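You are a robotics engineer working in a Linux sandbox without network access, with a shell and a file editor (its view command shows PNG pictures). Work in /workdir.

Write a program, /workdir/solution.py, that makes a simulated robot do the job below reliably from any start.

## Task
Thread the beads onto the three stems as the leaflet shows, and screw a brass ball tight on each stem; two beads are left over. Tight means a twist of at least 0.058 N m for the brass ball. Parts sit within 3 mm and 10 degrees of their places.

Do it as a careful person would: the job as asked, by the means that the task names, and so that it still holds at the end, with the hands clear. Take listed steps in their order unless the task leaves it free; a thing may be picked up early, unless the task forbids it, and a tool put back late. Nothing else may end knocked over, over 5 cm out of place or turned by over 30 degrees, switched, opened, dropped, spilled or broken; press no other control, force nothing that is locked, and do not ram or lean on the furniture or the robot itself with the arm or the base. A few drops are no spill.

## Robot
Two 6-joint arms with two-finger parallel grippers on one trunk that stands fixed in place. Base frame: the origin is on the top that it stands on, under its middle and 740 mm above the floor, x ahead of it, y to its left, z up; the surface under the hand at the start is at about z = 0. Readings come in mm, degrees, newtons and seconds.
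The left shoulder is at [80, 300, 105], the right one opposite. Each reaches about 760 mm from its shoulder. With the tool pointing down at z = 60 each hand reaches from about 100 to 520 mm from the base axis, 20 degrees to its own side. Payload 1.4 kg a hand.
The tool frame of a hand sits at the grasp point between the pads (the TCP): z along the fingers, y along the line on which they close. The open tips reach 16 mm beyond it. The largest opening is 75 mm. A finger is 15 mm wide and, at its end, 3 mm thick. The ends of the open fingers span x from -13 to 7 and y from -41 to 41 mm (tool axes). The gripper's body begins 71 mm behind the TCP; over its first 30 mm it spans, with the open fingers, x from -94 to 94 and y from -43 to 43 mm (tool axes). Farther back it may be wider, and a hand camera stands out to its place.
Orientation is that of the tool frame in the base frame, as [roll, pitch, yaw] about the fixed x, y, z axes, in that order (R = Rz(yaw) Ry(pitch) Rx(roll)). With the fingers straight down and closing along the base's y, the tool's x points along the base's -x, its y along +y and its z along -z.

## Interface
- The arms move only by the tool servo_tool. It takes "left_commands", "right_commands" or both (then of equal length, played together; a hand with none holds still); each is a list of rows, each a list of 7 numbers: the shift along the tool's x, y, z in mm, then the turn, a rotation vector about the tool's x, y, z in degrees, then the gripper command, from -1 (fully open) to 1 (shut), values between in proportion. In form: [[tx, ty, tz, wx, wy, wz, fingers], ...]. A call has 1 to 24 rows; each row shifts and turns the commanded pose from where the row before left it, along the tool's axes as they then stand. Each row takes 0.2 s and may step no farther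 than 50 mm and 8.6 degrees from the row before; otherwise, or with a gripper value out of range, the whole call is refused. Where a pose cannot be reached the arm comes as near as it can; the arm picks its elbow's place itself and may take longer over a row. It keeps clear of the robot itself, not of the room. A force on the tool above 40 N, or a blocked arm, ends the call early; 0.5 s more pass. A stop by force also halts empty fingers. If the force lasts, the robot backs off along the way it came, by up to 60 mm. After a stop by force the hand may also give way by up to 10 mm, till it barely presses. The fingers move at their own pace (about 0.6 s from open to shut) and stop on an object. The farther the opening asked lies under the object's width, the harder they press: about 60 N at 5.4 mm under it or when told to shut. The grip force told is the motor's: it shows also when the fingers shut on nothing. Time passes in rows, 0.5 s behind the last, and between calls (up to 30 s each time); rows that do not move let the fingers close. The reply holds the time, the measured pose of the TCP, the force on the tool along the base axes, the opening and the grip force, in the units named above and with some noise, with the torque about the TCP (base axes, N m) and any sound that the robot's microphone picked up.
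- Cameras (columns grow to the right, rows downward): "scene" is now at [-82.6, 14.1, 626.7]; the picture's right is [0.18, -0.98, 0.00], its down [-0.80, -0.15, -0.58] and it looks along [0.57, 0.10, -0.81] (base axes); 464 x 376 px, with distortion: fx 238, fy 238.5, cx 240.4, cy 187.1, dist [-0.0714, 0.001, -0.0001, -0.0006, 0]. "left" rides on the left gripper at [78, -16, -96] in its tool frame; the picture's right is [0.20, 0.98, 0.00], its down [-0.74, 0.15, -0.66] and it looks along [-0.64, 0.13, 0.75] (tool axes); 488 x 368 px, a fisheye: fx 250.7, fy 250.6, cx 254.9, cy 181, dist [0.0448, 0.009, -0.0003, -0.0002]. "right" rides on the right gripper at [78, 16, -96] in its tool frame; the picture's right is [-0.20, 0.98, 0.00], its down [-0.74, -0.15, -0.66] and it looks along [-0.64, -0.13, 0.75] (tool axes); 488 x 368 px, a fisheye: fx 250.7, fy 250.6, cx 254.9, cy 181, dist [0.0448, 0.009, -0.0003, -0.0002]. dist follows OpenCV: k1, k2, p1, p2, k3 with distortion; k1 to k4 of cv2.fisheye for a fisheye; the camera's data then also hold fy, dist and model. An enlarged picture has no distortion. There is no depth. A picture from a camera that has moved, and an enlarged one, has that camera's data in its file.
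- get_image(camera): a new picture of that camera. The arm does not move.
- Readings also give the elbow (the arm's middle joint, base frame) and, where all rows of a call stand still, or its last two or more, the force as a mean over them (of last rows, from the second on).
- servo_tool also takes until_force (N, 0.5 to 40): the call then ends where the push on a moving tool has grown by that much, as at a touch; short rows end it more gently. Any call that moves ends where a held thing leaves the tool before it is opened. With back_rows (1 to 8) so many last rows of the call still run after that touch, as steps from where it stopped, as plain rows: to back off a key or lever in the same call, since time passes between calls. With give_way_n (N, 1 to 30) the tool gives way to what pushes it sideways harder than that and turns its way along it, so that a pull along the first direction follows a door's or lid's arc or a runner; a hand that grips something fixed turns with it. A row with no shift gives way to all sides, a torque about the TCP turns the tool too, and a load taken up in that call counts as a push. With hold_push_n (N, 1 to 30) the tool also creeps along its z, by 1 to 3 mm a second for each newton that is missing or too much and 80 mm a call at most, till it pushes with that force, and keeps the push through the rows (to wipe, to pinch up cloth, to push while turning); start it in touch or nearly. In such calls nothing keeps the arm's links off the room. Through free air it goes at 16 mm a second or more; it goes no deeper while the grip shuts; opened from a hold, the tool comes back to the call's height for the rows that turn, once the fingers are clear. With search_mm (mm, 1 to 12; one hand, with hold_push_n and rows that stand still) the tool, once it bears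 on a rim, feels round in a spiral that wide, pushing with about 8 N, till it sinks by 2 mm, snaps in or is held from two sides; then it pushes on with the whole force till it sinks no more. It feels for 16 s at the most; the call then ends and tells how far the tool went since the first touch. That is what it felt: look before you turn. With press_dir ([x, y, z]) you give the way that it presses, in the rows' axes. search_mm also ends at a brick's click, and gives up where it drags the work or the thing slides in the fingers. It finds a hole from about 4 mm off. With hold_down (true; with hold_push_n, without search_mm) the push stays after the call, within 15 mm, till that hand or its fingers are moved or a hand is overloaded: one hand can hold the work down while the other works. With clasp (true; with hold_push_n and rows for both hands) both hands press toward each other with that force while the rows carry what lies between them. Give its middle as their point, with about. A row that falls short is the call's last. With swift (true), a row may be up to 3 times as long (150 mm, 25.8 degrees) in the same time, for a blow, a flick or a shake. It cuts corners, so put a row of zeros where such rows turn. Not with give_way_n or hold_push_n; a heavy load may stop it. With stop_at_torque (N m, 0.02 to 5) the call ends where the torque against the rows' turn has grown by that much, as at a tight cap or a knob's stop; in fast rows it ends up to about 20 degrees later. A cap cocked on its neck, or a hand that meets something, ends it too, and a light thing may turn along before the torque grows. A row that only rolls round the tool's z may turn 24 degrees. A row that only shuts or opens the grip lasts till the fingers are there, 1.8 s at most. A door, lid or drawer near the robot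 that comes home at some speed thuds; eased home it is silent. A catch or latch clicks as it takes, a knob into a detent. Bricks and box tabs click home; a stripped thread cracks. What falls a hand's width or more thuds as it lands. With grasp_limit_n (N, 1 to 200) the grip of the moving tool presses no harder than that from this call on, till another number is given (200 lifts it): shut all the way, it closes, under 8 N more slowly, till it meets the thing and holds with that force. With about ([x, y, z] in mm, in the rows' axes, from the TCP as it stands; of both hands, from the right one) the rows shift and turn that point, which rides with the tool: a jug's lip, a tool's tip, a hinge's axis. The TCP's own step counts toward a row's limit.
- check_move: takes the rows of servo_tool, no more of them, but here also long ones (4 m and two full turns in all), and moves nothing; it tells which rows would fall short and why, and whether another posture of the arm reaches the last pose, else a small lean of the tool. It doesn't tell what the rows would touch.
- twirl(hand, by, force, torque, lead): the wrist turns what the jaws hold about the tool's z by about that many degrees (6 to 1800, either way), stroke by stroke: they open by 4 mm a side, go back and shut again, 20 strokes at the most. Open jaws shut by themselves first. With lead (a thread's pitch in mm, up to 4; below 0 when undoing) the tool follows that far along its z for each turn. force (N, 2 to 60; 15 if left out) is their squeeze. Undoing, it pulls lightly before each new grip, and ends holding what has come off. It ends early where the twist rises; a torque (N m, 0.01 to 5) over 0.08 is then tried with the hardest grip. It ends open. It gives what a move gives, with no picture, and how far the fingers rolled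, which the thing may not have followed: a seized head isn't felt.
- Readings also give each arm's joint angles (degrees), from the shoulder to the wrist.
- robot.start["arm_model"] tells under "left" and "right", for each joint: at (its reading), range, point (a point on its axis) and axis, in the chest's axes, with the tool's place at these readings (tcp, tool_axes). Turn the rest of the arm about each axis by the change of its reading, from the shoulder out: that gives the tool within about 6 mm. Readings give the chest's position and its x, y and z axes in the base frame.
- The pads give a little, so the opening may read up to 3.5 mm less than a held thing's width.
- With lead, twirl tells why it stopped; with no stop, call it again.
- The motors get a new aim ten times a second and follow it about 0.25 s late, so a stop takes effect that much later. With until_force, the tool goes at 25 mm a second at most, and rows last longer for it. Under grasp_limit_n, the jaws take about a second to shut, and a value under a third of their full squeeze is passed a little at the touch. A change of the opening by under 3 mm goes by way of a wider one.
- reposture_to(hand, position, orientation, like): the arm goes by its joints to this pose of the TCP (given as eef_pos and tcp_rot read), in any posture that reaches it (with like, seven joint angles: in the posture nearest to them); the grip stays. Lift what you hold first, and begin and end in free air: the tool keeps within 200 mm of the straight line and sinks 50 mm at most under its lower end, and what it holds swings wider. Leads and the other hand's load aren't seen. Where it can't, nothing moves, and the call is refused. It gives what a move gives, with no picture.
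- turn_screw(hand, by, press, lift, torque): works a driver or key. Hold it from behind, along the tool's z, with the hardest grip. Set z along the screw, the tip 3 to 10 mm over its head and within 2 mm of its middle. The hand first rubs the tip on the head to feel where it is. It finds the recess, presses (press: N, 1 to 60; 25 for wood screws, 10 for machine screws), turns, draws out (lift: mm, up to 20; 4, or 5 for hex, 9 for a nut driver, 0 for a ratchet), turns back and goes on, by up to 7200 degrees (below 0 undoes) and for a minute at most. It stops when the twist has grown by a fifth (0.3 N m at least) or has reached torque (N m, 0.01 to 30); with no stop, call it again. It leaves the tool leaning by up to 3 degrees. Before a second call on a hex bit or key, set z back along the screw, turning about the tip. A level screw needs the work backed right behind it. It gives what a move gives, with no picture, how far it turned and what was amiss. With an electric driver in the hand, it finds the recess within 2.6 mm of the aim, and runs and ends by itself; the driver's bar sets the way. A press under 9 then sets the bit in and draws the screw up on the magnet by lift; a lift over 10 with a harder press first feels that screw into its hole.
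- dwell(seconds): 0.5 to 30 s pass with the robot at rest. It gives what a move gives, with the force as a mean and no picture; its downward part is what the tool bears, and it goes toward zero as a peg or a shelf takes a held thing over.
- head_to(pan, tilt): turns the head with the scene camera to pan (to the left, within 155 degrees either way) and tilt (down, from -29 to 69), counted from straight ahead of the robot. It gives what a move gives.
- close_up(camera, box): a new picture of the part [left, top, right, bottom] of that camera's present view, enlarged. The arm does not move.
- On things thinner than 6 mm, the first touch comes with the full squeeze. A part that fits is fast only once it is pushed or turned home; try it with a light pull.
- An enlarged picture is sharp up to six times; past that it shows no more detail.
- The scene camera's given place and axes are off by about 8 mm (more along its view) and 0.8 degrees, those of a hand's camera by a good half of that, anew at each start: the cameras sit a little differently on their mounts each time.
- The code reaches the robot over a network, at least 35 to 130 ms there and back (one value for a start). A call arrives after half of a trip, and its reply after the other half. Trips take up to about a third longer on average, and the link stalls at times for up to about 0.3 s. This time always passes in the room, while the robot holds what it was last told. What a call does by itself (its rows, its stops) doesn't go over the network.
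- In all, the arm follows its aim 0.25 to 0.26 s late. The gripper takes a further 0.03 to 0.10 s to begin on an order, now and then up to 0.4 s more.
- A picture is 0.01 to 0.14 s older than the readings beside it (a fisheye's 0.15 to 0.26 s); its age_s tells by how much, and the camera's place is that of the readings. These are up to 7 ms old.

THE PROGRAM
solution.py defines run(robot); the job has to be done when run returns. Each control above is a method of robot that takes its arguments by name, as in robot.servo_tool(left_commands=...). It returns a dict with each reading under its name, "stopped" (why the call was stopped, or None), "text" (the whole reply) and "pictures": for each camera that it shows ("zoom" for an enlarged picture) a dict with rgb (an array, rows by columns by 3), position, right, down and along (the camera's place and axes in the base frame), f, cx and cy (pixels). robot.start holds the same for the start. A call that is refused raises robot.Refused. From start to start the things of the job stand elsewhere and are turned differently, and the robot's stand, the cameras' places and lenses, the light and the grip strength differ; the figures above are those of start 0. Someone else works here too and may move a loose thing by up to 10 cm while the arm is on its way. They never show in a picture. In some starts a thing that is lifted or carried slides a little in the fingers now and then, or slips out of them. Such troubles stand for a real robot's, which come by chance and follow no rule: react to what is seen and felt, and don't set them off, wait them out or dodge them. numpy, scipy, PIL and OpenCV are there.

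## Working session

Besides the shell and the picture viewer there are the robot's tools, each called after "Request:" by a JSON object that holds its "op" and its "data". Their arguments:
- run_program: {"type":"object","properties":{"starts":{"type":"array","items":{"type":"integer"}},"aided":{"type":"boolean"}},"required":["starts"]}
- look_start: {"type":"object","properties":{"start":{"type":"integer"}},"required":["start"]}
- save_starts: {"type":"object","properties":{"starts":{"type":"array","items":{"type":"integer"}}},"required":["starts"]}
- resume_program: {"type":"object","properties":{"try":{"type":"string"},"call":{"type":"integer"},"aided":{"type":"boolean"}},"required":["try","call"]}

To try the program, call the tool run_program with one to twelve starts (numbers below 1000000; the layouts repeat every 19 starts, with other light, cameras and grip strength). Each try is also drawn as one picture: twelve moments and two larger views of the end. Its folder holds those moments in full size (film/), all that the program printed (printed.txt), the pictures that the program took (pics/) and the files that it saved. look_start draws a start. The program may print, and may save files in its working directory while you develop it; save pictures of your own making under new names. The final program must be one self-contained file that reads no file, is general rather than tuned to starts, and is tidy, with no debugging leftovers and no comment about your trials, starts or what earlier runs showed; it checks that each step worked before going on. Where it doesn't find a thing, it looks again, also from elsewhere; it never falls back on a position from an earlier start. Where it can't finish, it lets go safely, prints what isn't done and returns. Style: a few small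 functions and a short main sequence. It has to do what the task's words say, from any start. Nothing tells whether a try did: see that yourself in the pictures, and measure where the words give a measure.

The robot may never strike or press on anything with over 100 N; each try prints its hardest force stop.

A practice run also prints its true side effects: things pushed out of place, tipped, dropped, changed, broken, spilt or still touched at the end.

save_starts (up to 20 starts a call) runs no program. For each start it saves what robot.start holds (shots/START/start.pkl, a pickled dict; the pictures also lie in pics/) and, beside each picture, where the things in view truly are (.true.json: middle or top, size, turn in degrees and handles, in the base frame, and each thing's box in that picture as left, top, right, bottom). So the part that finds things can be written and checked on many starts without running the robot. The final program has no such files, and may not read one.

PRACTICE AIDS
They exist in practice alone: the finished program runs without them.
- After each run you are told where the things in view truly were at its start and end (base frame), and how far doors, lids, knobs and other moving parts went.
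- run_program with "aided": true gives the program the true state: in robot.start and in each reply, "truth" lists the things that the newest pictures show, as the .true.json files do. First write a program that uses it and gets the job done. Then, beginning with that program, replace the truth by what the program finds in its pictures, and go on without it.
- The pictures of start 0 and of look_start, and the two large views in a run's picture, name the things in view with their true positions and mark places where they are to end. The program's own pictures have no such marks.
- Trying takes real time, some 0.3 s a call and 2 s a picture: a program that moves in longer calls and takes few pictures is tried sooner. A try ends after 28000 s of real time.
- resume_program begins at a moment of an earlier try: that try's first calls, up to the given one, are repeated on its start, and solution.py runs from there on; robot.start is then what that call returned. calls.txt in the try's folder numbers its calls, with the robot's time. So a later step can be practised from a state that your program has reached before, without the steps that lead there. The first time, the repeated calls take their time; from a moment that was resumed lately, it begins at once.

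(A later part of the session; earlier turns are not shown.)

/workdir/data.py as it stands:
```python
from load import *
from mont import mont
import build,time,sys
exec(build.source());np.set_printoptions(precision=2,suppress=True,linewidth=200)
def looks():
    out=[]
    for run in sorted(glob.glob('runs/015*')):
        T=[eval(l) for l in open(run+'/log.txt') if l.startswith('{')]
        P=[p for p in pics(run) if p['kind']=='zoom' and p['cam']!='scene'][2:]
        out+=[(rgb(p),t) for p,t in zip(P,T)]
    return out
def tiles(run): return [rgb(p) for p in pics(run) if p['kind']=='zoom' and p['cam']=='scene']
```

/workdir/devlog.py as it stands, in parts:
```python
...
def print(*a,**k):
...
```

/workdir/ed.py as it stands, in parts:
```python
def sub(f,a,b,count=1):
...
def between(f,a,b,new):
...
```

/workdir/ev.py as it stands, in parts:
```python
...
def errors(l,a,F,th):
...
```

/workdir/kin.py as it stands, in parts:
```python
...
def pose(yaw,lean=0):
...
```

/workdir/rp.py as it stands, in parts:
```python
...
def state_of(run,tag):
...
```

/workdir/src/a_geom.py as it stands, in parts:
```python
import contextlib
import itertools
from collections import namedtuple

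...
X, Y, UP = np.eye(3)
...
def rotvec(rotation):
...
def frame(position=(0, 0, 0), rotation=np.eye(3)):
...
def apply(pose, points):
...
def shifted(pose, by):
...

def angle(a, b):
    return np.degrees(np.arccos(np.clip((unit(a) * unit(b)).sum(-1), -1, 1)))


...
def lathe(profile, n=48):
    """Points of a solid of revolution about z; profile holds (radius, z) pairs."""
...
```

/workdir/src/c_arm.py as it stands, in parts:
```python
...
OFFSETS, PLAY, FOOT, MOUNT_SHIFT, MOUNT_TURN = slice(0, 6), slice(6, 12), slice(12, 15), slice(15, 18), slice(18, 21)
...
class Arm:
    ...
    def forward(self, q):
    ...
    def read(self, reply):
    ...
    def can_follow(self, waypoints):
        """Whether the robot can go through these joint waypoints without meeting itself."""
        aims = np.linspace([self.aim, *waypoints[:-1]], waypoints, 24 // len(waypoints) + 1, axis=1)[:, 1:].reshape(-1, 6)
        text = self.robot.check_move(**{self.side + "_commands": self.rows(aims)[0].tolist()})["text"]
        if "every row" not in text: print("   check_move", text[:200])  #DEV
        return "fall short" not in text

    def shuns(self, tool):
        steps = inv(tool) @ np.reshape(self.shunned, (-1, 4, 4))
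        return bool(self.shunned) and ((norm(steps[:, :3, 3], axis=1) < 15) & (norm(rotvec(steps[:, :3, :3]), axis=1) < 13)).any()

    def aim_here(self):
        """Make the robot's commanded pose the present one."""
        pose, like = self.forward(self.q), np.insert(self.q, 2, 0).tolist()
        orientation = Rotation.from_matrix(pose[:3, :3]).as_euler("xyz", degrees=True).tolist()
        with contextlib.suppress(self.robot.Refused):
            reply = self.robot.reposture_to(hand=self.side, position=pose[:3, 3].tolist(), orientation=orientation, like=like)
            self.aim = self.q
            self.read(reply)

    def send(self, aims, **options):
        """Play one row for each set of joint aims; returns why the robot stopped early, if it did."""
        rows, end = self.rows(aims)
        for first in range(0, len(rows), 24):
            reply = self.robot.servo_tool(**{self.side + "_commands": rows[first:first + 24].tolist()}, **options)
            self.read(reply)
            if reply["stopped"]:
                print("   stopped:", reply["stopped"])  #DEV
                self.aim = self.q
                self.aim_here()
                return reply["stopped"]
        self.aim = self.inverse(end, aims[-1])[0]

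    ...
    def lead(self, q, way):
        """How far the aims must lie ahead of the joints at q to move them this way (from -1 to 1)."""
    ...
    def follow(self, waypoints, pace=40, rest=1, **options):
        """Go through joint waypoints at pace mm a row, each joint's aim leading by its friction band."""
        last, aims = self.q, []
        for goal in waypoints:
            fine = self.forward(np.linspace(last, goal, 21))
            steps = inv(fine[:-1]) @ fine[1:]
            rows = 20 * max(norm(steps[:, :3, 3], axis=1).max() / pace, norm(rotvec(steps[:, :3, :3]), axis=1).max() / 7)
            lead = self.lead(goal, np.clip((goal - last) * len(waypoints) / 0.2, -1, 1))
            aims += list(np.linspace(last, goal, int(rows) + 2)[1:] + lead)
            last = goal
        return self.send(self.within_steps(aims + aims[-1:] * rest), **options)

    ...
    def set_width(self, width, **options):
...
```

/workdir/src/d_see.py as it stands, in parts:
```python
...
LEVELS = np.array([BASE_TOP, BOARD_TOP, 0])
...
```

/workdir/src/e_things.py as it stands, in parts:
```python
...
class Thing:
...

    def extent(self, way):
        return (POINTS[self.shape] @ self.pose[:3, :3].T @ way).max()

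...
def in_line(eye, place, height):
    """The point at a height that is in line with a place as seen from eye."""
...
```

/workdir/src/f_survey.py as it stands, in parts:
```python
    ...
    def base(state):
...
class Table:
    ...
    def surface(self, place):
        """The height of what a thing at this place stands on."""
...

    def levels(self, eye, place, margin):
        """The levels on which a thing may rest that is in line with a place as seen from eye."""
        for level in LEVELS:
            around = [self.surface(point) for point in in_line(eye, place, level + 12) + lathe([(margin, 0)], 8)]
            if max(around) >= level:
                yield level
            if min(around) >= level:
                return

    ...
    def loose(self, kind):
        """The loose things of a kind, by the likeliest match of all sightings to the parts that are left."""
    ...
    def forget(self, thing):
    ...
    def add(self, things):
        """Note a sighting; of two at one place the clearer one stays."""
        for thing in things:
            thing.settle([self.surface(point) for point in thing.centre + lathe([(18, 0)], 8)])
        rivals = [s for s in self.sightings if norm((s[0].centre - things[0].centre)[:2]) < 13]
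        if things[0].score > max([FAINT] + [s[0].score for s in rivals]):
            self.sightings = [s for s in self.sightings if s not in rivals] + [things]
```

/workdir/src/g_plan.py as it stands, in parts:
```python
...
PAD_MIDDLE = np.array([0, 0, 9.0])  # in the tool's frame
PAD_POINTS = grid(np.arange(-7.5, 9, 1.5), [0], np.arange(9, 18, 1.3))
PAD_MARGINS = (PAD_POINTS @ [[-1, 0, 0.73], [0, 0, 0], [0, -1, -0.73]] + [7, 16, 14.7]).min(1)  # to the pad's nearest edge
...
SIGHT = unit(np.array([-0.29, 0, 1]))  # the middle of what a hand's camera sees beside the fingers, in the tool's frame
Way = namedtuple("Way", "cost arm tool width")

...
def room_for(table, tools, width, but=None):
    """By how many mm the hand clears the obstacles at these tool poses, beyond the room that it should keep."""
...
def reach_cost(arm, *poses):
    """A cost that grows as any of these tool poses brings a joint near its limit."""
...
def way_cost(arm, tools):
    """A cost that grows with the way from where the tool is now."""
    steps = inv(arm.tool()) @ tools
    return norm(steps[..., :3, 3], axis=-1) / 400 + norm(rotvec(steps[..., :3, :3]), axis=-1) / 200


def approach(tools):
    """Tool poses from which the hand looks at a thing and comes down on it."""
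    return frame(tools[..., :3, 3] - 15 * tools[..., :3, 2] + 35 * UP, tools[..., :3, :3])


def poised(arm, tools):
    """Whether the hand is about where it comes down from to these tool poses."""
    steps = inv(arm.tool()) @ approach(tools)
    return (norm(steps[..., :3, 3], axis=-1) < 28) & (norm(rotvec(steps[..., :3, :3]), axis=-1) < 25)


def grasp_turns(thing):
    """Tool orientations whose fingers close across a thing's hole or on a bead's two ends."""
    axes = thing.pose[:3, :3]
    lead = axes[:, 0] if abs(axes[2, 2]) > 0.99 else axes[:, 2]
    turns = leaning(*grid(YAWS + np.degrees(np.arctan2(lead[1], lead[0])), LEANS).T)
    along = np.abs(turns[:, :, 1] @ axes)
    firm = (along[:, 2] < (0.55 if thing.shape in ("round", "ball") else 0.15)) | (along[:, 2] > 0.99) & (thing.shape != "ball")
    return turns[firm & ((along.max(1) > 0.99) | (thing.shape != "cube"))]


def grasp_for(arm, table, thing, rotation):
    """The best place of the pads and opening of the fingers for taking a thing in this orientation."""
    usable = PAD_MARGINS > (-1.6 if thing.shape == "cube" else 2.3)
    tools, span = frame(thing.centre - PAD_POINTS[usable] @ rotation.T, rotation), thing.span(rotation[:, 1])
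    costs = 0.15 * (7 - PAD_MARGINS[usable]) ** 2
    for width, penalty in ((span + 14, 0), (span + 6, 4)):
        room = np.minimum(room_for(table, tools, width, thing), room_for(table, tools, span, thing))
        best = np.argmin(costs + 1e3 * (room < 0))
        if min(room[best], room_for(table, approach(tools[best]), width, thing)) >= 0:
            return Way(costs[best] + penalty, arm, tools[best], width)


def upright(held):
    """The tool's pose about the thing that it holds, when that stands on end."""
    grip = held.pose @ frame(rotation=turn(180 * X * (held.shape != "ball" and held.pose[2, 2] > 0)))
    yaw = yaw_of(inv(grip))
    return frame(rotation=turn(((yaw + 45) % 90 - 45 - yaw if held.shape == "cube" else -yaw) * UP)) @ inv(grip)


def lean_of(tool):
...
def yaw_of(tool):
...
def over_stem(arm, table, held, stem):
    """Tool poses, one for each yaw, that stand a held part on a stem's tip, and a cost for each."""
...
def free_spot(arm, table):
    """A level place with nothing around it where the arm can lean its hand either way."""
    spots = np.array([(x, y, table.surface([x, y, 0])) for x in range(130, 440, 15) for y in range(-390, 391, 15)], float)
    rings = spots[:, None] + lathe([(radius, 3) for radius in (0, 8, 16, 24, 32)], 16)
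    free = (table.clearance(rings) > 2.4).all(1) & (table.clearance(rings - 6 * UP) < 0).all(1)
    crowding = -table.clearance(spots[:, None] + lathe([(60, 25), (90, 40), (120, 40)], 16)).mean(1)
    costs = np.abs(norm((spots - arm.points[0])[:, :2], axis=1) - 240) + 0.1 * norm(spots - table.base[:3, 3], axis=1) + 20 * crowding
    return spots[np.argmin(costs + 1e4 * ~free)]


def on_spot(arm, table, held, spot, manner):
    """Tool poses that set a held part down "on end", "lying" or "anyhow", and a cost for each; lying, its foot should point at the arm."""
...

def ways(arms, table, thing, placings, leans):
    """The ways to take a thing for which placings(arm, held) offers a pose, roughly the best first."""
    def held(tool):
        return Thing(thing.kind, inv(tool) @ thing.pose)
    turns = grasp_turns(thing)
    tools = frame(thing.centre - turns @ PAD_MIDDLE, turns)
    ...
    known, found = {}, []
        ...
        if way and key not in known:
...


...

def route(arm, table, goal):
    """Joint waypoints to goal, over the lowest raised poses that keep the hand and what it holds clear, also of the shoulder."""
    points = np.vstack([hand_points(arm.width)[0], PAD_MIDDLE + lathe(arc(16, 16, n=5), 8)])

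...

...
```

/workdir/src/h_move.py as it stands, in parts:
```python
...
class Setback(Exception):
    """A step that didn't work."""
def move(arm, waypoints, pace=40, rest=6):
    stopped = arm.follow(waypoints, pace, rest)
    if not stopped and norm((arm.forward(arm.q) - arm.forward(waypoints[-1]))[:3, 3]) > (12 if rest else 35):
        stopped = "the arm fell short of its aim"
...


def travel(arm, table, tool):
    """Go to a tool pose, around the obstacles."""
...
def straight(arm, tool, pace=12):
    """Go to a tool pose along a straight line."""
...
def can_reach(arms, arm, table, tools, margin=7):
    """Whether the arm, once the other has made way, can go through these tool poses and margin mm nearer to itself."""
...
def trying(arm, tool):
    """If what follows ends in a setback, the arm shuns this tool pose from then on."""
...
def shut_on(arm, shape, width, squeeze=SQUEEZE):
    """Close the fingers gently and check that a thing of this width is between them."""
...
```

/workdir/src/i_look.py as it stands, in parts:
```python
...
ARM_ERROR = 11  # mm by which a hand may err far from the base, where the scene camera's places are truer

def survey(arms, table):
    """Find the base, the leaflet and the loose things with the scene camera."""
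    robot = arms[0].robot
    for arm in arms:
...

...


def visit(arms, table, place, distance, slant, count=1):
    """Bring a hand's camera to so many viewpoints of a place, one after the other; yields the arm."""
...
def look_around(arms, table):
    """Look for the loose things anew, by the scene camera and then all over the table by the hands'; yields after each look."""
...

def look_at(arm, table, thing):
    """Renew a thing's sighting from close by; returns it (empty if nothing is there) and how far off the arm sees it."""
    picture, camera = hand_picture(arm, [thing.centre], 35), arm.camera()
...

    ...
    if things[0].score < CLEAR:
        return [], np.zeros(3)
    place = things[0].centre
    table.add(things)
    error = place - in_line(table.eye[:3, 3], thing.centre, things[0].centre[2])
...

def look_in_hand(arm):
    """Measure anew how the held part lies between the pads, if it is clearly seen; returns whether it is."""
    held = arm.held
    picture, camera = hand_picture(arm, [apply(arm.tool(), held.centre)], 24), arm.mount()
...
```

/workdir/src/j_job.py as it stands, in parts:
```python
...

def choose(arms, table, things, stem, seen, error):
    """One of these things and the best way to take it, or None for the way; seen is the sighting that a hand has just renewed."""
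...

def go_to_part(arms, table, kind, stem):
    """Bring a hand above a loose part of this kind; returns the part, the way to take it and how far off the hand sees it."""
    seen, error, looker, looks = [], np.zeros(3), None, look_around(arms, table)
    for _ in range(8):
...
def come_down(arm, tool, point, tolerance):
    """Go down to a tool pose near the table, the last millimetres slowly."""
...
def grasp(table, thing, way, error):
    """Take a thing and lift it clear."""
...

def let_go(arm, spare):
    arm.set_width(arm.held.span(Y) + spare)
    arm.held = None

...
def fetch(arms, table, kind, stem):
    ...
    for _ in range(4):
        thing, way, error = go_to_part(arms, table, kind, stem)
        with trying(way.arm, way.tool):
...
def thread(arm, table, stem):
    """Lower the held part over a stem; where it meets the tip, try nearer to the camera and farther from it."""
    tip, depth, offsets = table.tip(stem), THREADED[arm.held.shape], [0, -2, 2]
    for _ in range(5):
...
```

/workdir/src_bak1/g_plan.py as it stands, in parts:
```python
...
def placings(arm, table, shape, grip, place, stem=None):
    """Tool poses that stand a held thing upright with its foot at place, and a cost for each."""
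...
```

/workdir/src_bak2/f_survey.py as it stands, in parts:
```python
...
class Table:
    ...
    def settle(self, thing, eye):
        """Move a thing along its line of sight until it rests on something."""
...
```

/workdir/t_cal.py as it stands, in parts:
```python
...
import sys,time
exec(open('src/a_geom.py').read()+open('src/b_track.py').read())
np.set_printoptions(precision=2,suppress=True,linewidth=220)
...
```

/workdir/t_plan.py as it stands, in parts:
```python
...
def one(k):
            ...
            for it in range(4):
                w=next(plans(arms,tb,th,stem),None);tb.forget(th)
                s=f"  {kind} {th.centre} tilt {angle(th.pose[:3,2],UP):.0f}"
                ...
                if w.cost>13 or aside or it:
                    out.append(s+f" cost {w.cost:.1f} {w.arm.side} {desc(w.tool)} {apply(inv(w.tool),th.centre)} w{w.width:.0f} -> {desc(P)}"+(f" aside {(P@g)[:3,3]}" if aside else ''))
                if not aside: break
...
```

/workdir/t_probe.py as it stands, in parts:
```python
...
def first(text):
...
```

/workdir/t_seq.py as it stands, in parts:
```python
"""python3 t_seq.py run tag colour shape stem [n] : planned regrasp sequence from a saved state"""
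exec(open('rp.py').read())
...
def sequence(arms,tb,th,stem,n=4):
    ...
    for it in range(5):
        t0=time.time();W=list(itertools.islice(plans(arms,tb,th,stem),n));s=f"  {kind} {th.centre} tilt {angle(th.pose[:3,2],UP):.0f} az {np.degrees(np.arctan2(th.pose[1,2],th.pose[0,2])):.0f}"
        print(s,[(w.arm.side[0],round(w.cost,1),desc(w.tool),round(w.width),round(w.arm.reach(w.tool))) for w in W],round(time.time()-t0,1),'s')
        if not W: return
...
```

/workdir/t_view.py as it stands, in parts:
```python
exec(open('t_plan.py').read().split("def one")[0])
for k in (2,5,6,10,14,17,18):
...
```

```bash
cd /workdir && cat > e1.py <<'E'
from ed import *
A,C,F,G,H,I,J=('src/'+f for f in('a_geom.py','c_arm.py','f_survey.py','g_plan.py','h_move.py','i_look.py','j_job.py'))
sub(A,'import contextlib\n','import contextlib\nimport functools\n')
sub(A,'''def angle(a, b):''','''def apart(a, b):
    """The mm and the degrees between poses."""
    steps = inv(a) @ b
    return norm(steps[..., :3, 3], axis=-1), norm(rotvec(steps[..., :3, :3]), axis=-1)


def within(a, b, mm, degrees):
    shift, twist = apart(a, b)
    return (shift < mm) & (twist < degrees)


def angle(a, b):''')
between(C,'        aims = np.linspace([self.aim, *waypoints[:-1]]','        text = self.robot.check_move','''        steps = np.diff([self.q, *waypoints], axis=0)
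        goals = [q + self.lead(q, np.clip(step / 0.2, -1, 1)) for q, step in zip(waypoints, steps)]
        counts = (24 - len(goals)) * norm(steps, axis=1) // norm(steps, axis=1).sum() + 1
        aims = np.vstack([np.linspace(a, b, int(n) + 1)[1:] for a, b, n in zip([self.aim, *goals], goals, counts)])
''')
between(C,'        steps = inv(tool) @ np.reshape(self.shunned','\n    def aim_here','''        return any(within(tool, other, 15, 13) for other in self.shunned)
''')
sub(C,'''            if reply["stopped"]:
''','''            if reply["stopped"] or "out of reach" in reply["text"]:
''')
sub(C,'''print("   stopped:", reply["stopped"])''','''print("   stopped:", reply["stopped"] or [l[50:200] for l in reply["text"].splitlines() if "out of reach" in l])''')
sub(C,'''            steps = inv(fine[:-1]) @ fine[1:]
            rows = 20 * max(norm(steps[:, :3, 3], axis=1).max() / pace, norm(rotvec(steps[:, :3, :3]), axis=1).max() / 7)
''','''            rows = 20 * (np.max(apart(fine[:-1], fine[1:]), axis=1) / [pace, 7]).max()
''')
# table
sub(F,'''    def levels(self, eye, place, margin):''','''    def surfaces(self, place, radius):
        return [self.surface(point) for point in place + lathe([(radius, 0)], 8)]

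    def levels(self, eye, place, margin):''')
sub(F,'''            around = [self.surface(point) for point in in_line(eye, place, level + 12) + lathe([(margin, 0)], 8)]
''','''            around = self.surfaces(in_line(eye, place, level + 12), margin)
''')
sub(F,'''thing.settle([self.surface(point) for point in thing.centre + lathe([(18, 0)], 8)])''','''thing.settle(self.surfaces(thing.centre, 18))''')
# planning
sub(G,'''Way = namedtuple("Way", "cost arm tool width")''','''SLACK = 2.5  # mm of the hand's room that may be given up where there is no other way
Way = namedtuple("Way", "cost lack tool width arm")''')
between(G,'''    steps = inv(arm.tool()) @ tools
''','\n\ndef approach','''    shift, twist = apart(arm.tool(), tools)
    return shift / 400 + twist / 200
''')
between(G,'''    steps = inv(arm.tool()) @ approach(tools)''','\n\ndef grasp_turns','''    return within(arm.tool(), approach(tools), 28, 25)
''')
between(G,'def grasp_for(','\n\ndef upright','''def grasp_for(table, thing, rotation):
    """The best place of the pads and opening of the fingers for taking a thing in this orientation, and what room it lacks."""
    usable = PAD_MARGINS > (-1.6 if thing.shape == "cube" else 2.3)
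    tools, span = frame(thing.centre - PAD_POINTS[usable] @ rotation.T, rotation), thing.span(rotation[:, 1])
    costs, options = 0.15 * (7 - PAD_MARGINS[usable]) ** 2, []
    for width, penalty in ((span + 14, 0), (span + 6, 4)):
        room = np.minimum(room_for(table, tools, width, thing), room_for(table, tools, span, thing))
        best = np.argmin(costs - 1e3 * np.minimum(room, 0))
        lack = -min(room[best], room_for(table, approach(tools[best]), width, thing), 0)
        options.append(Way(costs[best] + penalty + 4 * lack, lack, tools[best], width, None))
        if not lack:
            return options[-1]
    return min(options, key=lambda way: way.cost)
''')
sub(G,'axis=1) - 240)','axis=1) - 265)')
between(G,'def ways(','\n\ndef route','''def ways(arms, thing, grasp, placings, leans):
    """The ways to take a thing for which placings(arm, held) offers a pose, roughly the best first.

    grasp(k) is the way, if any, for the thing's k-th grasp turn; leans bounds the hand's lean once the thing stands on end.
    """
    def held(tool):
        return Thing(thing.kind, inv(tool) @ thing.pose)
    turns = grasp_turns(thing)
    tools = frame(thing.centre - turns @ PAD_MIDDLE, turns)
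    lean, askew = np.array([lean_of(upright(held(tool))) for tool in tools]), np.abs(turns[:, :, 1] @ thing.pose[:3, 2])
    costs = np.where((lean >= leans[0]) & (lean <= leans[1]), np.minimum(((lean - 20) / 10) ** 2, 4 + np.abs(lean) / 30) + 6 * askew, np.inf)
    options = [(cost, arm, k) for arm in arms for k, cost in
               enumerate(costs + reach_cost(arm, tools, approach(tools)) + way_cost(arm, tools) + 4 * ~poised(arm, tools)) if cost < np.inf]
    known, found = {}, []
    for cost, arm, k in sorted(options, key=lambda option: option[0]):
        key = arm, *np.round(thing.pose[:3, 2] @ turns[k] * 15)
        way = known.get(key, 0) < np.inf and grasp(k)
        if way and key not in known:
            known[key] = placings(arm, held(way.tool))[1].min()
        if way and known[key] < np.inf:
            found.append(way._replace(cost=way.cost + cost + known[key], arm=arm))
        if len(found) == 25:
            yield from sorted(found, key=lambda way: way.cost)
            found = []
    yield from sorted(found, key=lambda way: way.cost)


def plans(teams, table, thing, stem):
    """Ways to take a thing, by one team of arms after the other, and with the pose's doubt in mm that each must allow for.

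    Those that lead to its stem come first, then those that only lay it better; tight ones come last of all.
    """
    turns, spot = grasp_turns(thing), functools.cache(lambda arm: free_spot(arm, table))
    grasps = functools.cache(lambda k: grasp_for(table, thing, turns[k]))
    aims = [(lambda arm, held: over_stem(arm, table, held, stem), (7, 36)),
            (lambda arm, held: on_spot(arm, table, held, spot(arm), "on end"), (-90, 90)),
            (lambda arm, held: on_spot(arm, table, held, spot(arm), "lying"), (-180, 180))]
    for (slack, doubt), arms, aim in itertools.product(((0, 7), (SLACK, 2)), teams, aims):
        for way in ways(arms, thing, lambda k: grasps(k).lack <= slack and grasps(k), *aim):
            yield way, doubt
''')
# moves
sub(H,'''    if not stopped and norm((arm.forward(arm.q) - arm.forward(waypoints[-1]))[:3, 3]) > (12 if rest else 35):''',
'''    if not stopped and not within(arm.forward(arm.q), arm.forward(waypoints[-1]), 12 if rest else 35, 12):''')
# looks
between(I,'''    place = things[0].centre
    table.add(things)''','\n\ndef look_in_hand','''    place, error = things[0].centre, arm_error(table, thing.centre, things[0])
    for each in things:
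        each.pose = shifted(each.pose, -error)
    table.add(things)
    return things, np.clip(place - things[0].centre, -ARM_ERROR, ARM_ERROR)
''')
sub(I,'''def look_at(arm, table, thing):''','''def arm_error(table, before, thing):
    """By how much a hand errs that sees a thing where it does, if the scene camera has placed it at before."""
    rests = [(in_line(table.eye[:3, 3], before, level + thing.extent(-UP)), level) for level in LEVELS]
    error = min([thing.centre - rest for rest, level in rests if level in table.surfaces(rest, 3)], key=norm, default=0 * UP)
    share = np.clip(norm(before - table.base[:3, 3]) / 100 - 1, 0, 1)  # near the base, the hand sees truly
    return error * [share, share, 1] * (norm(error[:2]) < ARM_ERROR)  # beyond that, the thing has moved


def look_at(arm, table, thing):''')
# job
between(J,'def choose(','\n\ndef go_to_part','''def choose(arms, table, things, stem, looker, seen, error):
    """One of these things and the best way to take it, or None for the way.

    seen is the sighting that looker has just renewed, erring by error; for that thing, looker comes first.
    """
    for thing in sorted(things, key=lambda thing: thing not in seen):
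        teams = [[looker], [arms[looker is arms[0]]]] if thing in seen else [arms]
        for way, doubt in plans(teams, table, thing, stem):
            known = thing in seen and way.arm is looker
            tool = shifted(way.tool, error * known)
            if can_reach(arms, way.arm, table, [approach(tool), tool], 2 if known and poised(looker, tool) else doubt):
                return thing, way._replace(tool=tool), error * known
    return things[0], None, error
''')
E
python3 e1.py && sed -n 20,62p src/j_job.py
```

```text
                return thing, way._replace(tool=tool), error * known
    return things[0], None, error


def go_to_part(arms, table, kind, stem):
    """Bring a hand above a loose part of this kind; returns the part, the way to take it and how far off the hand sees it."""
    seen, error, looker, looks = [], np.zeros(3), None, look_around(arms, table)
    for _ in range(8):
        if not table.loose(kind) and not any(table.loose(kind) for _ in looks):
            raise Setback(f"no {' '.join(kind)} is to be seen")
        thing, way = choose(arms, table, table.loose(kind), stem, seen, error)
        if way: print("  plan", thing.centre, round(angle(thing.pose[:3, 2], UP)), way.arm.side, round(way.cost, 1), np.round([yaw_of(way.tool), lean_of(way.tool)]), apply(inv(way.tool), thing.centre), way.width, error)  #DEV
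        if way and thing in seen and way.arm is looker and poised(looker, way.tool):
            return thing, way, error
        if way:
            looker = way.arm
            looker.set_width(thing.span(way.tool[:3, 1]) + 14)
            with trying(looker, way.tool):
                travel(looker, table, approach(way.tool))
        else:
            looker = thing not in seen and next(visit(arms, table, thing.centre, 180, 30), None)
        if not looker:
            raise Setback(f"there is no way to take the {' '.join(kind)}")
        seen, error = look_at(looker, table, thing)
    raise Setback(f"the {' '.join(kind)} doesn't come into clear view")


def come_down(arm, tool, point, tolerance):
    """Go down to a tool pose near the table, the last millimetres slowly."""
    straight(arm, shifted(tool, 5 * UP))
    nudge(arm, point, apply(tool, point) + 5 * UP, np.array([tolerance, tolerance, 4]))
    nudge(arm, point, apply(tool, point), np.array([tolerance, tolerance, 1]))


def grasp(table, thing, way, error):
    """Take a thing and lift it clear."""
    arm, tool = way.arm, shifted(way.tool, error)
    if abs(arm.width - way.width) > 2:
        arm.set_width(way.width)
    if norm((arm.tool() - approach(tool))[:3, 3]) > 6:
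        straight(arm, approach(tool), 20)
    come_down(arm, tool, apply(inv(way.tool), thing.centre), 1.6)
    held = Thing(thing.kind, inv(arm.tool()) @ shifted(thing.pose, error))
```

```bash
cd /workdir && cat > e2.py <<'E'
from ed import *
A,C,F,G,H,I,J=('src/'+f for f in('a_geom.py','c_arm.py','f_survey.py','g_plan.py','h_move.py','i_look.py','j_job.py'))
sub(G,'"cost lack tool width arm"','"cost lack tool held width arm"')
sub(G,'''        options.append(Way(costs[best] + penalty + 4 * lack, lack, tools[best], width, None))
''','''        options.append(Way(costs[best] + penalty + 4 * lack, lack, tools[best], thing.seen_from(tools[best]), width, None))
''')
sub('src/e_things.py','''    def extent(self, way):''','''    def seen_from(self, pose):
        return Thing(self.kind, inv(pose) @ self.pose)

    def extent(self, way):''')
sub(G,'''    def held(tool):
        return Thing(thing.kind, inv(tool) @ thing.pose)
''','')
sub(G,'upright(held(tool))','upright(thing.seen_from(tool))')
sub(G,'placings(arm, held(way.tool))','placings(arm, way.held)')
between(J,'def choose(','\n\ndef come_down','''def choose(arms, table, things, stem, look):
    """One of these things and the best way to take it, or None for the way; a hand that has just seen one of them comes first."""
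    for thing in sorted(things, key=lambda thing: thing not in look.things):
        teams = [[look.arm], [arms[look.arm is arms[0]]]] if thing in look.things else [arms]
        for way, doubt in plans(teams, table, thing, stem):
            known = thing in look.things and way.arm is look.arm
            tool = shifted(way.tool, look.error * known)
            if can_reach(arms, way.arm, table, [approach(tool), tool], 2 if known and poised(way.arm, tool) else doubt):
                return thing, way._replace(tool=tool)
    return things[0], None


def go_to_part(arms, table, kind, stem):
    """Bring a hand above a loose part of this kind; returns the part and the way to take it."""
    look, looks = Look(None, [], 0 * UP), look_around(arms, table)
    for _ in range(8):
        if not table.loose(kind) and not any(table.loose(kind) for _ in looks):
            raise Setback(f"no {' '.join(kind)} is to be seen")
        thing, way = choose(arms, table, table.loose(kind), stem, look)
        if way: print("  plan", thing.centre, round(angle(thing.pose[:3, 2], UP)), way.arm.side, round(way.cost, 1), np.round([yaw_of(way.tool), lean_of(way.tool)]), way.held.centre, way.width, look.error, "lack", round(way.lack, 1))  #DEV
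        if way and thing in look.things and way.arm is look.arm and poised(way.arm, way.tool):
            return thing, way
        if way:
            way.arm.set_width(way.held.span(Y) + 14)
            with trying(way.arm, way.tool):
                travel(way.arm, table, approach(way.tool))
        looker = way.arm if way else thing not in look.things and next(visit(arms, table, thing.centre, 180, 30), None)
        if not looker:
            raise Setback(f"there is no way to take the {' '.join(kind)}")
        look = look_at(looker, table, thing)
    raise Setback(f"the {' '.join(kind)} doesn't come into clear view")
''')
between(J,'def grasp(','\n\ndef let_go','''def grasp(table, thing, way):
    """Take a thing and lift it clear."""
    arm = way.arm
    if abs(arm.width - way.width) > 2:
        arm.set_width(way.width)
    if not within(arm.tool(), approach(way.tool), 6, 5):
        straight(arm, approach(way.tool), 20)
    come_down(arm, way.tool, way.held.centre, 1.6)
    held = way.held.seen_from(inv(way.tool) @ arm.tool())
    if norm(held.centre - way.held.centre) > 5:
        raise Setback(f"the hand doesn't get down to the {' '.join(thing.kind)}")
    shut_on(arm, held.shape, held.span(Y))
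    arm.held = held
    table.forget(thing)
    straight(arm, approach(way.tool))
''')
sub(J,'thing, way, error = go_to_part','thing, way = go_to_part')
sub(J,'grasp(table, thing, way, error)','grasp(table, thing, way)')
sub(J,'[0, -2, 2]','[0.6, 2.6, -1.4]')
sub(J,'try nearer to the camera and farther from it','try farther from the camera and nearer to it')
sub(I,'''

def survey(''','''Look = namedtuple("Look", "arm things error")  # what a thing may be, and how far off the arm sees it


def survey(''')
sub(I,'''"""Renew a thing's sighting from close by; returns it (empty if nothing is there) and how far off the arm sees it."""''','''"""Renew a thing's sighting from close by; the look holds no things if nothing is there."""''')
sub(I,'return [], np.zeros(3)','return Look(arm, [], 0 * UP)')
sub(I,'return things, np.clip(place - things[0].centre, -ARM_ERROR, ARM_ERROR)','return Look(arm, things, np.clip(place - things[0].centre, -ARM_ERROR, ARM_ERROR))')
sub('t_seq.py','W=list(itertools.islice(plans(arms,tb,th,stem),n))','W=[w for w,_ in itertools.islice(plans([arms],tb,th,stem),n)]')
sub('t_seq.py','round(w.width),','round(w.width),round(w.lack,1),')
sub('t_plan.py','w=next(plans(arms,tb,th,stem),None)','w=next(plans([arms],tb,th,stem),[None])[0]')
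sub('t_plan.py','cost {w.cost:.1f}','cost {w.cost:.1f} lack {w.lack:.1f}')
E
python3 e2.py && sed -n 1,8p src/i_look.py && export OMP_NUM_THREADS=1 OPENBLAS_NUM_THREADS=1 && ls runs/028_start112/states runs/028_start101/states | tr '\n' ' ' && time python3 t_seq.py 028_start112 19_1 brass ball 1 30 && time python3 t_seq.py 028_start101 19_0 brass ball 1 12
```

```text
# ---------------------------------------------------------------- looks

ARM_ERROR = 11  # mm by which a hand may err far from the base, where the scene camera's places are truer
Look = namedtuple("Look", "arm things error")  # what a thing may be, and how far off the arm sees it


runs/028_start101/states: -1_0.pkl 0_0.pkl 10_0.pkl 11_0.pkl 12_0.pkl 13_0.pkl 14_0.pkl 15_0.pkl 16_0.pkl 17_0.pkl 18_0.pkl 19_0.pkl 19_1.pkl 19_2.pkl 19_3.pkl 19_4.pkl 19_5.pkl 1_0.pkl 20_0.pkl 2_0.pkl 3_0.pkl 4_0.pkl 5_0.pkl 5_1.pkl 5_2.pkl 6_0.pkl 7_0.pkl 8_0.pkl 9_0.pkl  runs/028_start112/states: -1_0.pkl 0_0.pkl 10_0.pkl 11_0.pkl 12_0.pkl 13_0.pkl 14_0.pkl 15_0.pkl 16_0.pkl 17_0.pkl 18_0.pkl 19_0.pkl 19_1.pkl 19_2.pkl 19_3.pkl 19_4.pkl 19_5.pkl 1_0.pkl 20_0.pkl 2_0.pkl 3_0.pkl 4_0.pkl 5_0.pkl 6_0.pkl 7_0.pkl 8_0.pkl 9_0.pkl   ('brass', 'ball') [ 170.01 -281.26   15.9 ] tilt 0 az -170 [('r', np.float64(9.5), (-40, 10), 32, 0, 99), ('r', np.float64(13.6), (-50, 10), 24, 0, 103), ('r', np.float64(14.3), (140, -10), 32, 0, 98), ('r', np.float64(17.8), (130, -10), 24, 0, 102), ('r', np.float64(18.2), (140, -5), 24, 0, 105), ('r', np.float64(15.4), (70, 20), 32, np.float64(1.1), 99), ('r', np.float64(15.5), (70, 25), 32, np.float64(1.2), 98), ('r', np.float64(15.7), (80, 20), 32, np.float64(1.1), 105), ('r', np.float64(16.0), (80, 25), 32, np.float64(1.2), 105), ('r', np.float64(16.1), (90, 20), 32, np.float64(1.1), 111), ('r',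 np.float64(16.2), (-50, 25), 32, np.float64(1.3), 97), ('r', np.float64(16.3), (-70, 20), 32, np.float64(1.1), 111), ('r', np.float64(16.6), (-60, 25), 32, np.float64(1.3), 105), ('r', np.float64(16.6), (-70, 25), 32, np.float64(1.2), 112), ('r', np.float64(16.8), (-80, 20), 32, np.float64(1.1), 116), ('r', np.float64(16.8), (-50, 30), 32, np.float64(1.2), 96), ('r', np.float64(16.8), (70, 30), 32, np.float64(1.2), 97), ('r', np.float64(16.9), (90, 25), 32, np.float64(1.2), 113), ('r', np.float64(16.9), (100, 20), 32, np.float64(1.1), 117), ('r', np.float64(17.0), (-50, 20), 32, np.float64(1.5), 97), ('r', np.float64(17.5), (-60, 30), 32, np.float64(1.2), 105), ('r', np.float64(17.6), (-90, 20), 32, np.float64(1.1), 122), ('r', np.float64(17.6), (-80, 25), 32, np.float64(1.2), 119), ('r', np.float64(17.9), (80, 30), 32, np.float64(1.2), 106), ('r', np.float64(18.7), (-50, 35), 24, np.float64(0.3), 97), ('r', np.float64(18.7), (-70, 30), 32, np.float64(1.2), 114), ('r', np.float64(19.3), (-60, 20), 32, np.float64(2.1), 105), ('l', np.float64(23.4), (-80, 35), 32, np.float64(1.3), 531), ('l', np.float64(23.4), (-70, 35), 32, np.float64(1.3), 531), ('l', np.float64(23.6), (-90, 35), 32, np.float64(1.3), 532)] 11.0 s
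     -> on end [ 310. -390.    0.] (-20, 10) 0
  ('brass', 'ball') [ 310.  -390.    15.9] tilt 0 az 0 [('r', np.float64(7.3), (20, 25), 32, 0, 231), ('r', np.float64(7.3), (30, 25), 32, 0, 238), ('r', np.float64(7.3), (10, 25), 32, 0, 226), ('r', np.float64(7.3), (40, 25), 32, 0, 245), ('r', np.float64(7.4), (0, 25), 32, 0, 222), ('r', np.float64(7.4), (50, 25), 32, 0, 253), ('r', np.float64(7.4), (-10, 25), 32, 0, 219), ('r', np.float64(7.7), (20, 20), 32, 0, 237), ('r', np.float64(7.7), (30, 20), 32, 0, 243), ('r', np.float64(7.7), (10, 20), 32, 0, 233), ('r', np.float64(7.7), (40, 20), 32, 0, 249), ('r', np.float64(7.7), (0, 20), 32, 0, 230), ('r', np.float64(7.7), (50, 20), 32, 0, 255), ('r', np.float64(7.7), (-10, 20), 32, 0, 228), ('r', np.float64(7.8), (-20, 20), 32, 0, 227), ('r', np.float64(7.8), (60, 20), 32, 0, 262), ('r', np.float64(7.8), (-30, 20), 32, 0, 228), ('r', np.float64(7.9), (-40, 20), 32, 0, 230), ('r', np.float64(8.0), (-50, 20), 32, 0, 233), ('r', np.float64(8.0), (70, 20), 32, 0, 268), ('r', np.float64(10.4), (30, 15), 32, 0, 248), ('r', np.float64(10.4), (40, 15), 32, 0, 252), ('r', np.float64(10.4), (20, 15), 32, 0, 244), ('r', np.float64(10.4), (50, 15), 32, 0, 257), ('r', np.float64(10.4), (10, 15), 32, 0, 240), ('r', np.float64(7.5), (60, 25), 32, 0, 262), ('r', np.float64(7.8), (70, 25), 32, 0, 270), ('r', np.float64(7.8), (-20, 25), 32, 0, 220), ('r', np.float64(7.8), (-30, 25), 32, 0, 221), ('r', np.float64(7.9), (-40, 25), 32, 0, 224)] 0.6 s
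     -> stem (30, 25)
real	0m12.386s
user	0m12.154s
sys	0m0.094s
Traceback (most recent call last):
  File "/workdir/t_seq.py", line 19, in <module>
    arms,t=state_of('runs/'+sys.argv[1],sys.argv[2]);sequence(arms,t,t.loose(tuple(sys.argv[3:5]))[0],int(sys.argv[5]),int((sys.argv[6:] or [4])[0]))
                                                                     ~~~~~~~~~~~~~~~~~~~~~~~~~~~~~^^^
IndexError: list index out of range

real	0m0.608s
user	0m0.556s
sys	0m0.040s
```

```bash
cd /workdir && cat > t_all.py <<'E'
exec(open('rp.py').read())
arms,t=state_of('runs/'+sys.argv[1],sys.argv[2]);th=t.loose(tuple(sys.argv[3:5]))[0];t0=time.time()
print(th.centre,'in base',apply(inv(t.base),th.centre),t.base[:3,3],[a.errors[FOOT] for a in arms])
W=list(plans([arms],t,th,int(sys.argv[5])));print(len(W),time.time()-t0)
print(' '.join(f"{w.arm.side[0]}{d}({yaw_of(w.tool):.0f},{lean_of(w.tool):.0f})"+(f"~{w.lack:.1f}" if w.lack else '') for w,d in W[:int((sys.argv[6:] or [400])[0])]))
E
export OMP_NUM_THREADS=1 OPENBLAS_NUM_THREADS=1; python3 t_all.py 028_start112 19_0 brass ball 1 & python3 t_all.py 028_start101 19_1 brass ball 1; wait
```

```text
[362.11  77.02  27.9 ] in base [57.91  6.39 27.9 ] [304.23  70.29   0.  ] [array([-11.96,  16.25,  -0.53]), array([-4.83, 18.18, -0.26])]
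0 11.187474727630615

[ 170.01 -281.26   15.9 ] in base [-104.32 -242.02   15.9 ] [276.43 -40.16   0.  ] [array([-3.08,  9.37, -0.46]), array([0.07, 6.98, 0.01])]
249 13.802325963973999
r7(-40,10) r7(-50,10) r7(140,-10) r7(130,-10) r7(140,-5) r2(-50,25)~0.6 r2(70,20)~1.1 r2(-50,30)~0.2 r2(80,20)~1.1 r2(70,25)~1.2 r2(-70,20)~1.1 r2(90,20)~1.1 r2(80,25)~1.2 r2(-80,20)~1.1 r2(-60,25)~1.3 r2(-70,25)~1.2 r2(-50,20)~1.5 r2(100,20)~1.1 r2(-90,20)~1.1 r2(90,25)~1.2 r2(70,30)~1.2 r2(-60,30)~1.2 r2(-80,25)~1.2 r2(-50,35)~0.2 r2(80,30)~1.2 r2(-70,30)~1.2 r2(-60,20)~2.1 l2(-80,35)~1.3 l2(-70,35)~1.3 l2(-90,35)~1.3 l2(-60,35)~1.3 l2(-100,35)~1.3 r2(-40,10) r2(-50,15)~0.1 r2(60,15)~0.9 r2(70,15)~0.9 r2(60,10)~0.8 r2(-50,10) r2(70,10)~0.8 r2(-70,15)~0.9 r2(80,15)~0.9 r2(70,20)~1.1 r2(-70,10)~0.8 r2(90,15)~0.9 r2(-80,15)~0.9 r2(80,20)~1.1 r2(-70,20)~1.1 r2(-50,25)~0.6 r2(90,20)~1.1 r2(-80,20)~1.1 r2(70,25)~1.2 r2(-50,20)~1.5 r2(-60,25)~1.3 r2(-60,20)~2.1 r2(-60,15)~2.1 r2(-60,10)~1.9 r2(-40,15)~2.4 r2(80,10)~0.8 r2(-80,10)~0.8 r2(90,10)~0.8 r2(70,5)~0.6 r2(100,10)~0.8 r2(-90,10)~0.8 r2(100,15)~0.9 r2(-90,15)~0.9 r2(110,10)~0.8 r2(-100,10)~0.8 r2(-50,30)~0.2 r2(110,15)~0.9 r2(80,25)~1.2 r2(-100,15)~0.9 r2(-70,25)~1.2 r2(100,20)~1.1 r2(-90,20)~1.1 r2(90,25)~1.2 r2(-80,25)~1.2 r2(70,30)~1.2 r2(-60,30)~1.2 r2(-40,5)~1.6 r2(-50,5)~1.7 r2(60,5)~1.7 r2(-60,5)~1.9 r2(80,5)~0.6 r2(-80,5)~0.6 r2(90,5)~0.6 r2(70,0)~0.4 r2(80,0)~0.4 r2(-90,5)~0.6 r2(100,5)~0.6 r2(110,5)~0.6 r2(-100,5)~0.6 r2(120,10)~0.8 r2(-110,10)~0.8 r2(120,5)~0.6 r2(-110,5)~0.6 r2(130,5)~0.6 r2(-120,5)~0.6 r2(-70,5)~1.4 r2(80,30)~1.2 r2(-70,30)~1.2 r2(60,0)~0.4 r2(-70,0)~0.4 r2(-50,35)~0.2 r2(60,-5)~0.5 r2(-60,0)~1.1 r2(-60,-5)~1.3 r2(50,0)~2.4 r2(-80,0)~0.4 r2(90,0)~0.4 r2(-90,0)~0.4 r2(100,0)~0.4 r2(70,-5)~0.5 r2(-100,0)~0.4 r2(110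,0)~0.4 r2(80,-5)~0.5 r2(-80,-5)~0.5 r2(90,-5)~0.5 r2(-90,-5)~0.5 r2(100,-5)~0.5 r2(70,-10)~0.6 r2(80,-10)~0.6 r2(-80,-10)~0.6 r2(90,-10)~0.6 r2(-90,-10)~0.6 r2(70,-15)~0.6 r2(-70,-5)~0.5 r2(60,-10)~0.6 r2(-70,-10)~0.6 r2(60,-15)~0.6 r2(-70,-15)~0.6 r2(-60,-10)~1.3 r2(-60,-15)~2.1 r2(120,0)~0.4 r2(-110,0)~0.4 r2(-100,-5)~0.5 r2(110,-5)~0.5 r2(100,-10)~0.6 r2(120,-5)~0.5 r2(-110,-5)~0.5 r2(-100,-10)~0.6 r2(110,-10)~0.6 r2(80,-15)~0.6 r2(-80,-15)~0.6 r2(90,-15)~0.6 r2(-90,-15)~0.6 r2(100,-15)~0.6 r2(120,-10)~0.6 r2(-110,-10)~0.6 r2(-100,-15)~0.6 r2(110,-15)~0.6 r2(70,-20)~0.6 r2(80,-20)~0.6 r2(-80,-20)~0.6 r2(90,-20)~0.6 r2(-90,-20)~0.6 r2(-70,-20)~2.0 r2(60,-20)~2.4 r2(130,0)~0.4 r2(-120,0)~0.4 r2(130,-5)~0.5 r2(-120,-5)~0.5 r2(100,-20)~0.6 r2(120,-15)~0.6 r2(-80,-25)~0.6 r2(-110,-15)~0.6 r2(-100,-20)~0.6 r2(110,-20)~0.6 r2(80,-25)~0.6 r2(90,-25)~0.6 r2(-90,-25)~0.6 r2(70,-25)~0.6 r2(-80,-30)~0.6 r2(-90,-30)~0.6 r2(100,-25)~0.6 r2(-120,-10)~0.6 r2(-100,-25)~0.6 r2(110,-25)~0.6 r2(120,-20)~0.6 r2(-110,-20)~0.6 r2(130,-10) r2(-70,-25)~1.3 r2(60,-25)~1.6 r2(100,-30)~0.6 r2(90,-30)~0.6 r2(-100,-30)~0.6 r2(110,-30)~0.6 r2(80,-30)~0.6 r2(70,-30)~0.6 r2(120,-30)~0.6 r2(-110,-30)~0.6 r2(120,-25)~0.6 r2(-110,-25)~0.6 r2(130,-15)~0.6 r2(-120,-15)~0.6 r2(130,-20)~0.6 r2(130,-25)~0.7 r2(-90,-35)~0.5 r2(-100,-35)~0.5 r2(110,-35)~0.5 r2(100,-35)~0.5 r2(90,-35)~0.5 r2(-110,-35)~0.5 r2(120,-35)~0.5 r2(140,-5) r2(-70,-30)~0.6 r2(-80,-35)~1.4 r2(60,-30)~1.3 r2(140,-10) r2(140,0)~0.4 r2(130,-30)~0.7 r2(130,-35)~0.5 r2(-100,-40)~0.4 r2(110,-40)~0.4 r2(-110,-40)~0.4 r2(-90,-40)~0.4 r2(120,-40)~0.4 r2(-80,-40)~0.6 r2(130,-40)~0.6 r2(80,-35)~1.4 r2(140,-15)~1.0 r2(100,-40)~1.3 l2(-80,35)~1.3 l2(-70,35)~1.3 l2(-90,35)~1.3 l2(-60,35)~1.3 r2(-130,0)~2.4 l2(-70,40)~1.3 l2(-80,40)~1.3 l2(-60,40)~1.3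 l2(-90,40)~1.3 r2(80,-40)~2.3 r2(-70,-40)~2.2 l2(-100,35)~1.3 l2(-50,40)~1.3 l2(-70,40)~1.3 l2(-80,40)~1.3 l2(-60,40)~1.3 l2(-90,40)~1.3 l2(-50,40)~1.3 r2(-100,-40)~0.4 r2(110,-40)~0.4 r2(-110,-40)~0.4 r2(-90,-40)~0.4 r2(120,-40)~0.4 r2(-80,-40)~0.6 r2(130,-40)~0.6 r2(100,-40)~1.3 r2(80,-40)~2.3 r2(-70,-40)~2.2
```

```bash
cd /workdir && ls runs/028_start112 runs/028_start112/film; ls v | head -80
```

```text
runs/028_start112:
calls.pkl
calls.txt
film
film.png
fits
kept
log.txt
looks.pkl
pics
printed.txt
solution.py
states

runs/028_start112/film:
00_0s.png
01_63s.png
02_120s.png
03_191s.png
04_297s.png
05_466s.png
06_762s.png
07_945s.png
08_1165s.png
09_1438s.png
10_1740s.png
11_1976s.png
a.png
b.png
b125.png
b126.png
b127.png
b132.png
base19.png
base21.png
base24.png
base25.png
p1.txt
p2.txt
prof_ball.png
prof_barrel.png
prof_cube.png
prof_disc.png
prof_double-cone.png
prof_round.png
```

```bash
cd /workdir && python3 mont.py v/a.png 3 1 runs/028_start112/film/0[1-9]*.png && python3 -c "
from PIL import Image;print(Image.open('v/a.png').size)"
```

```text
(1920, 1200)
```

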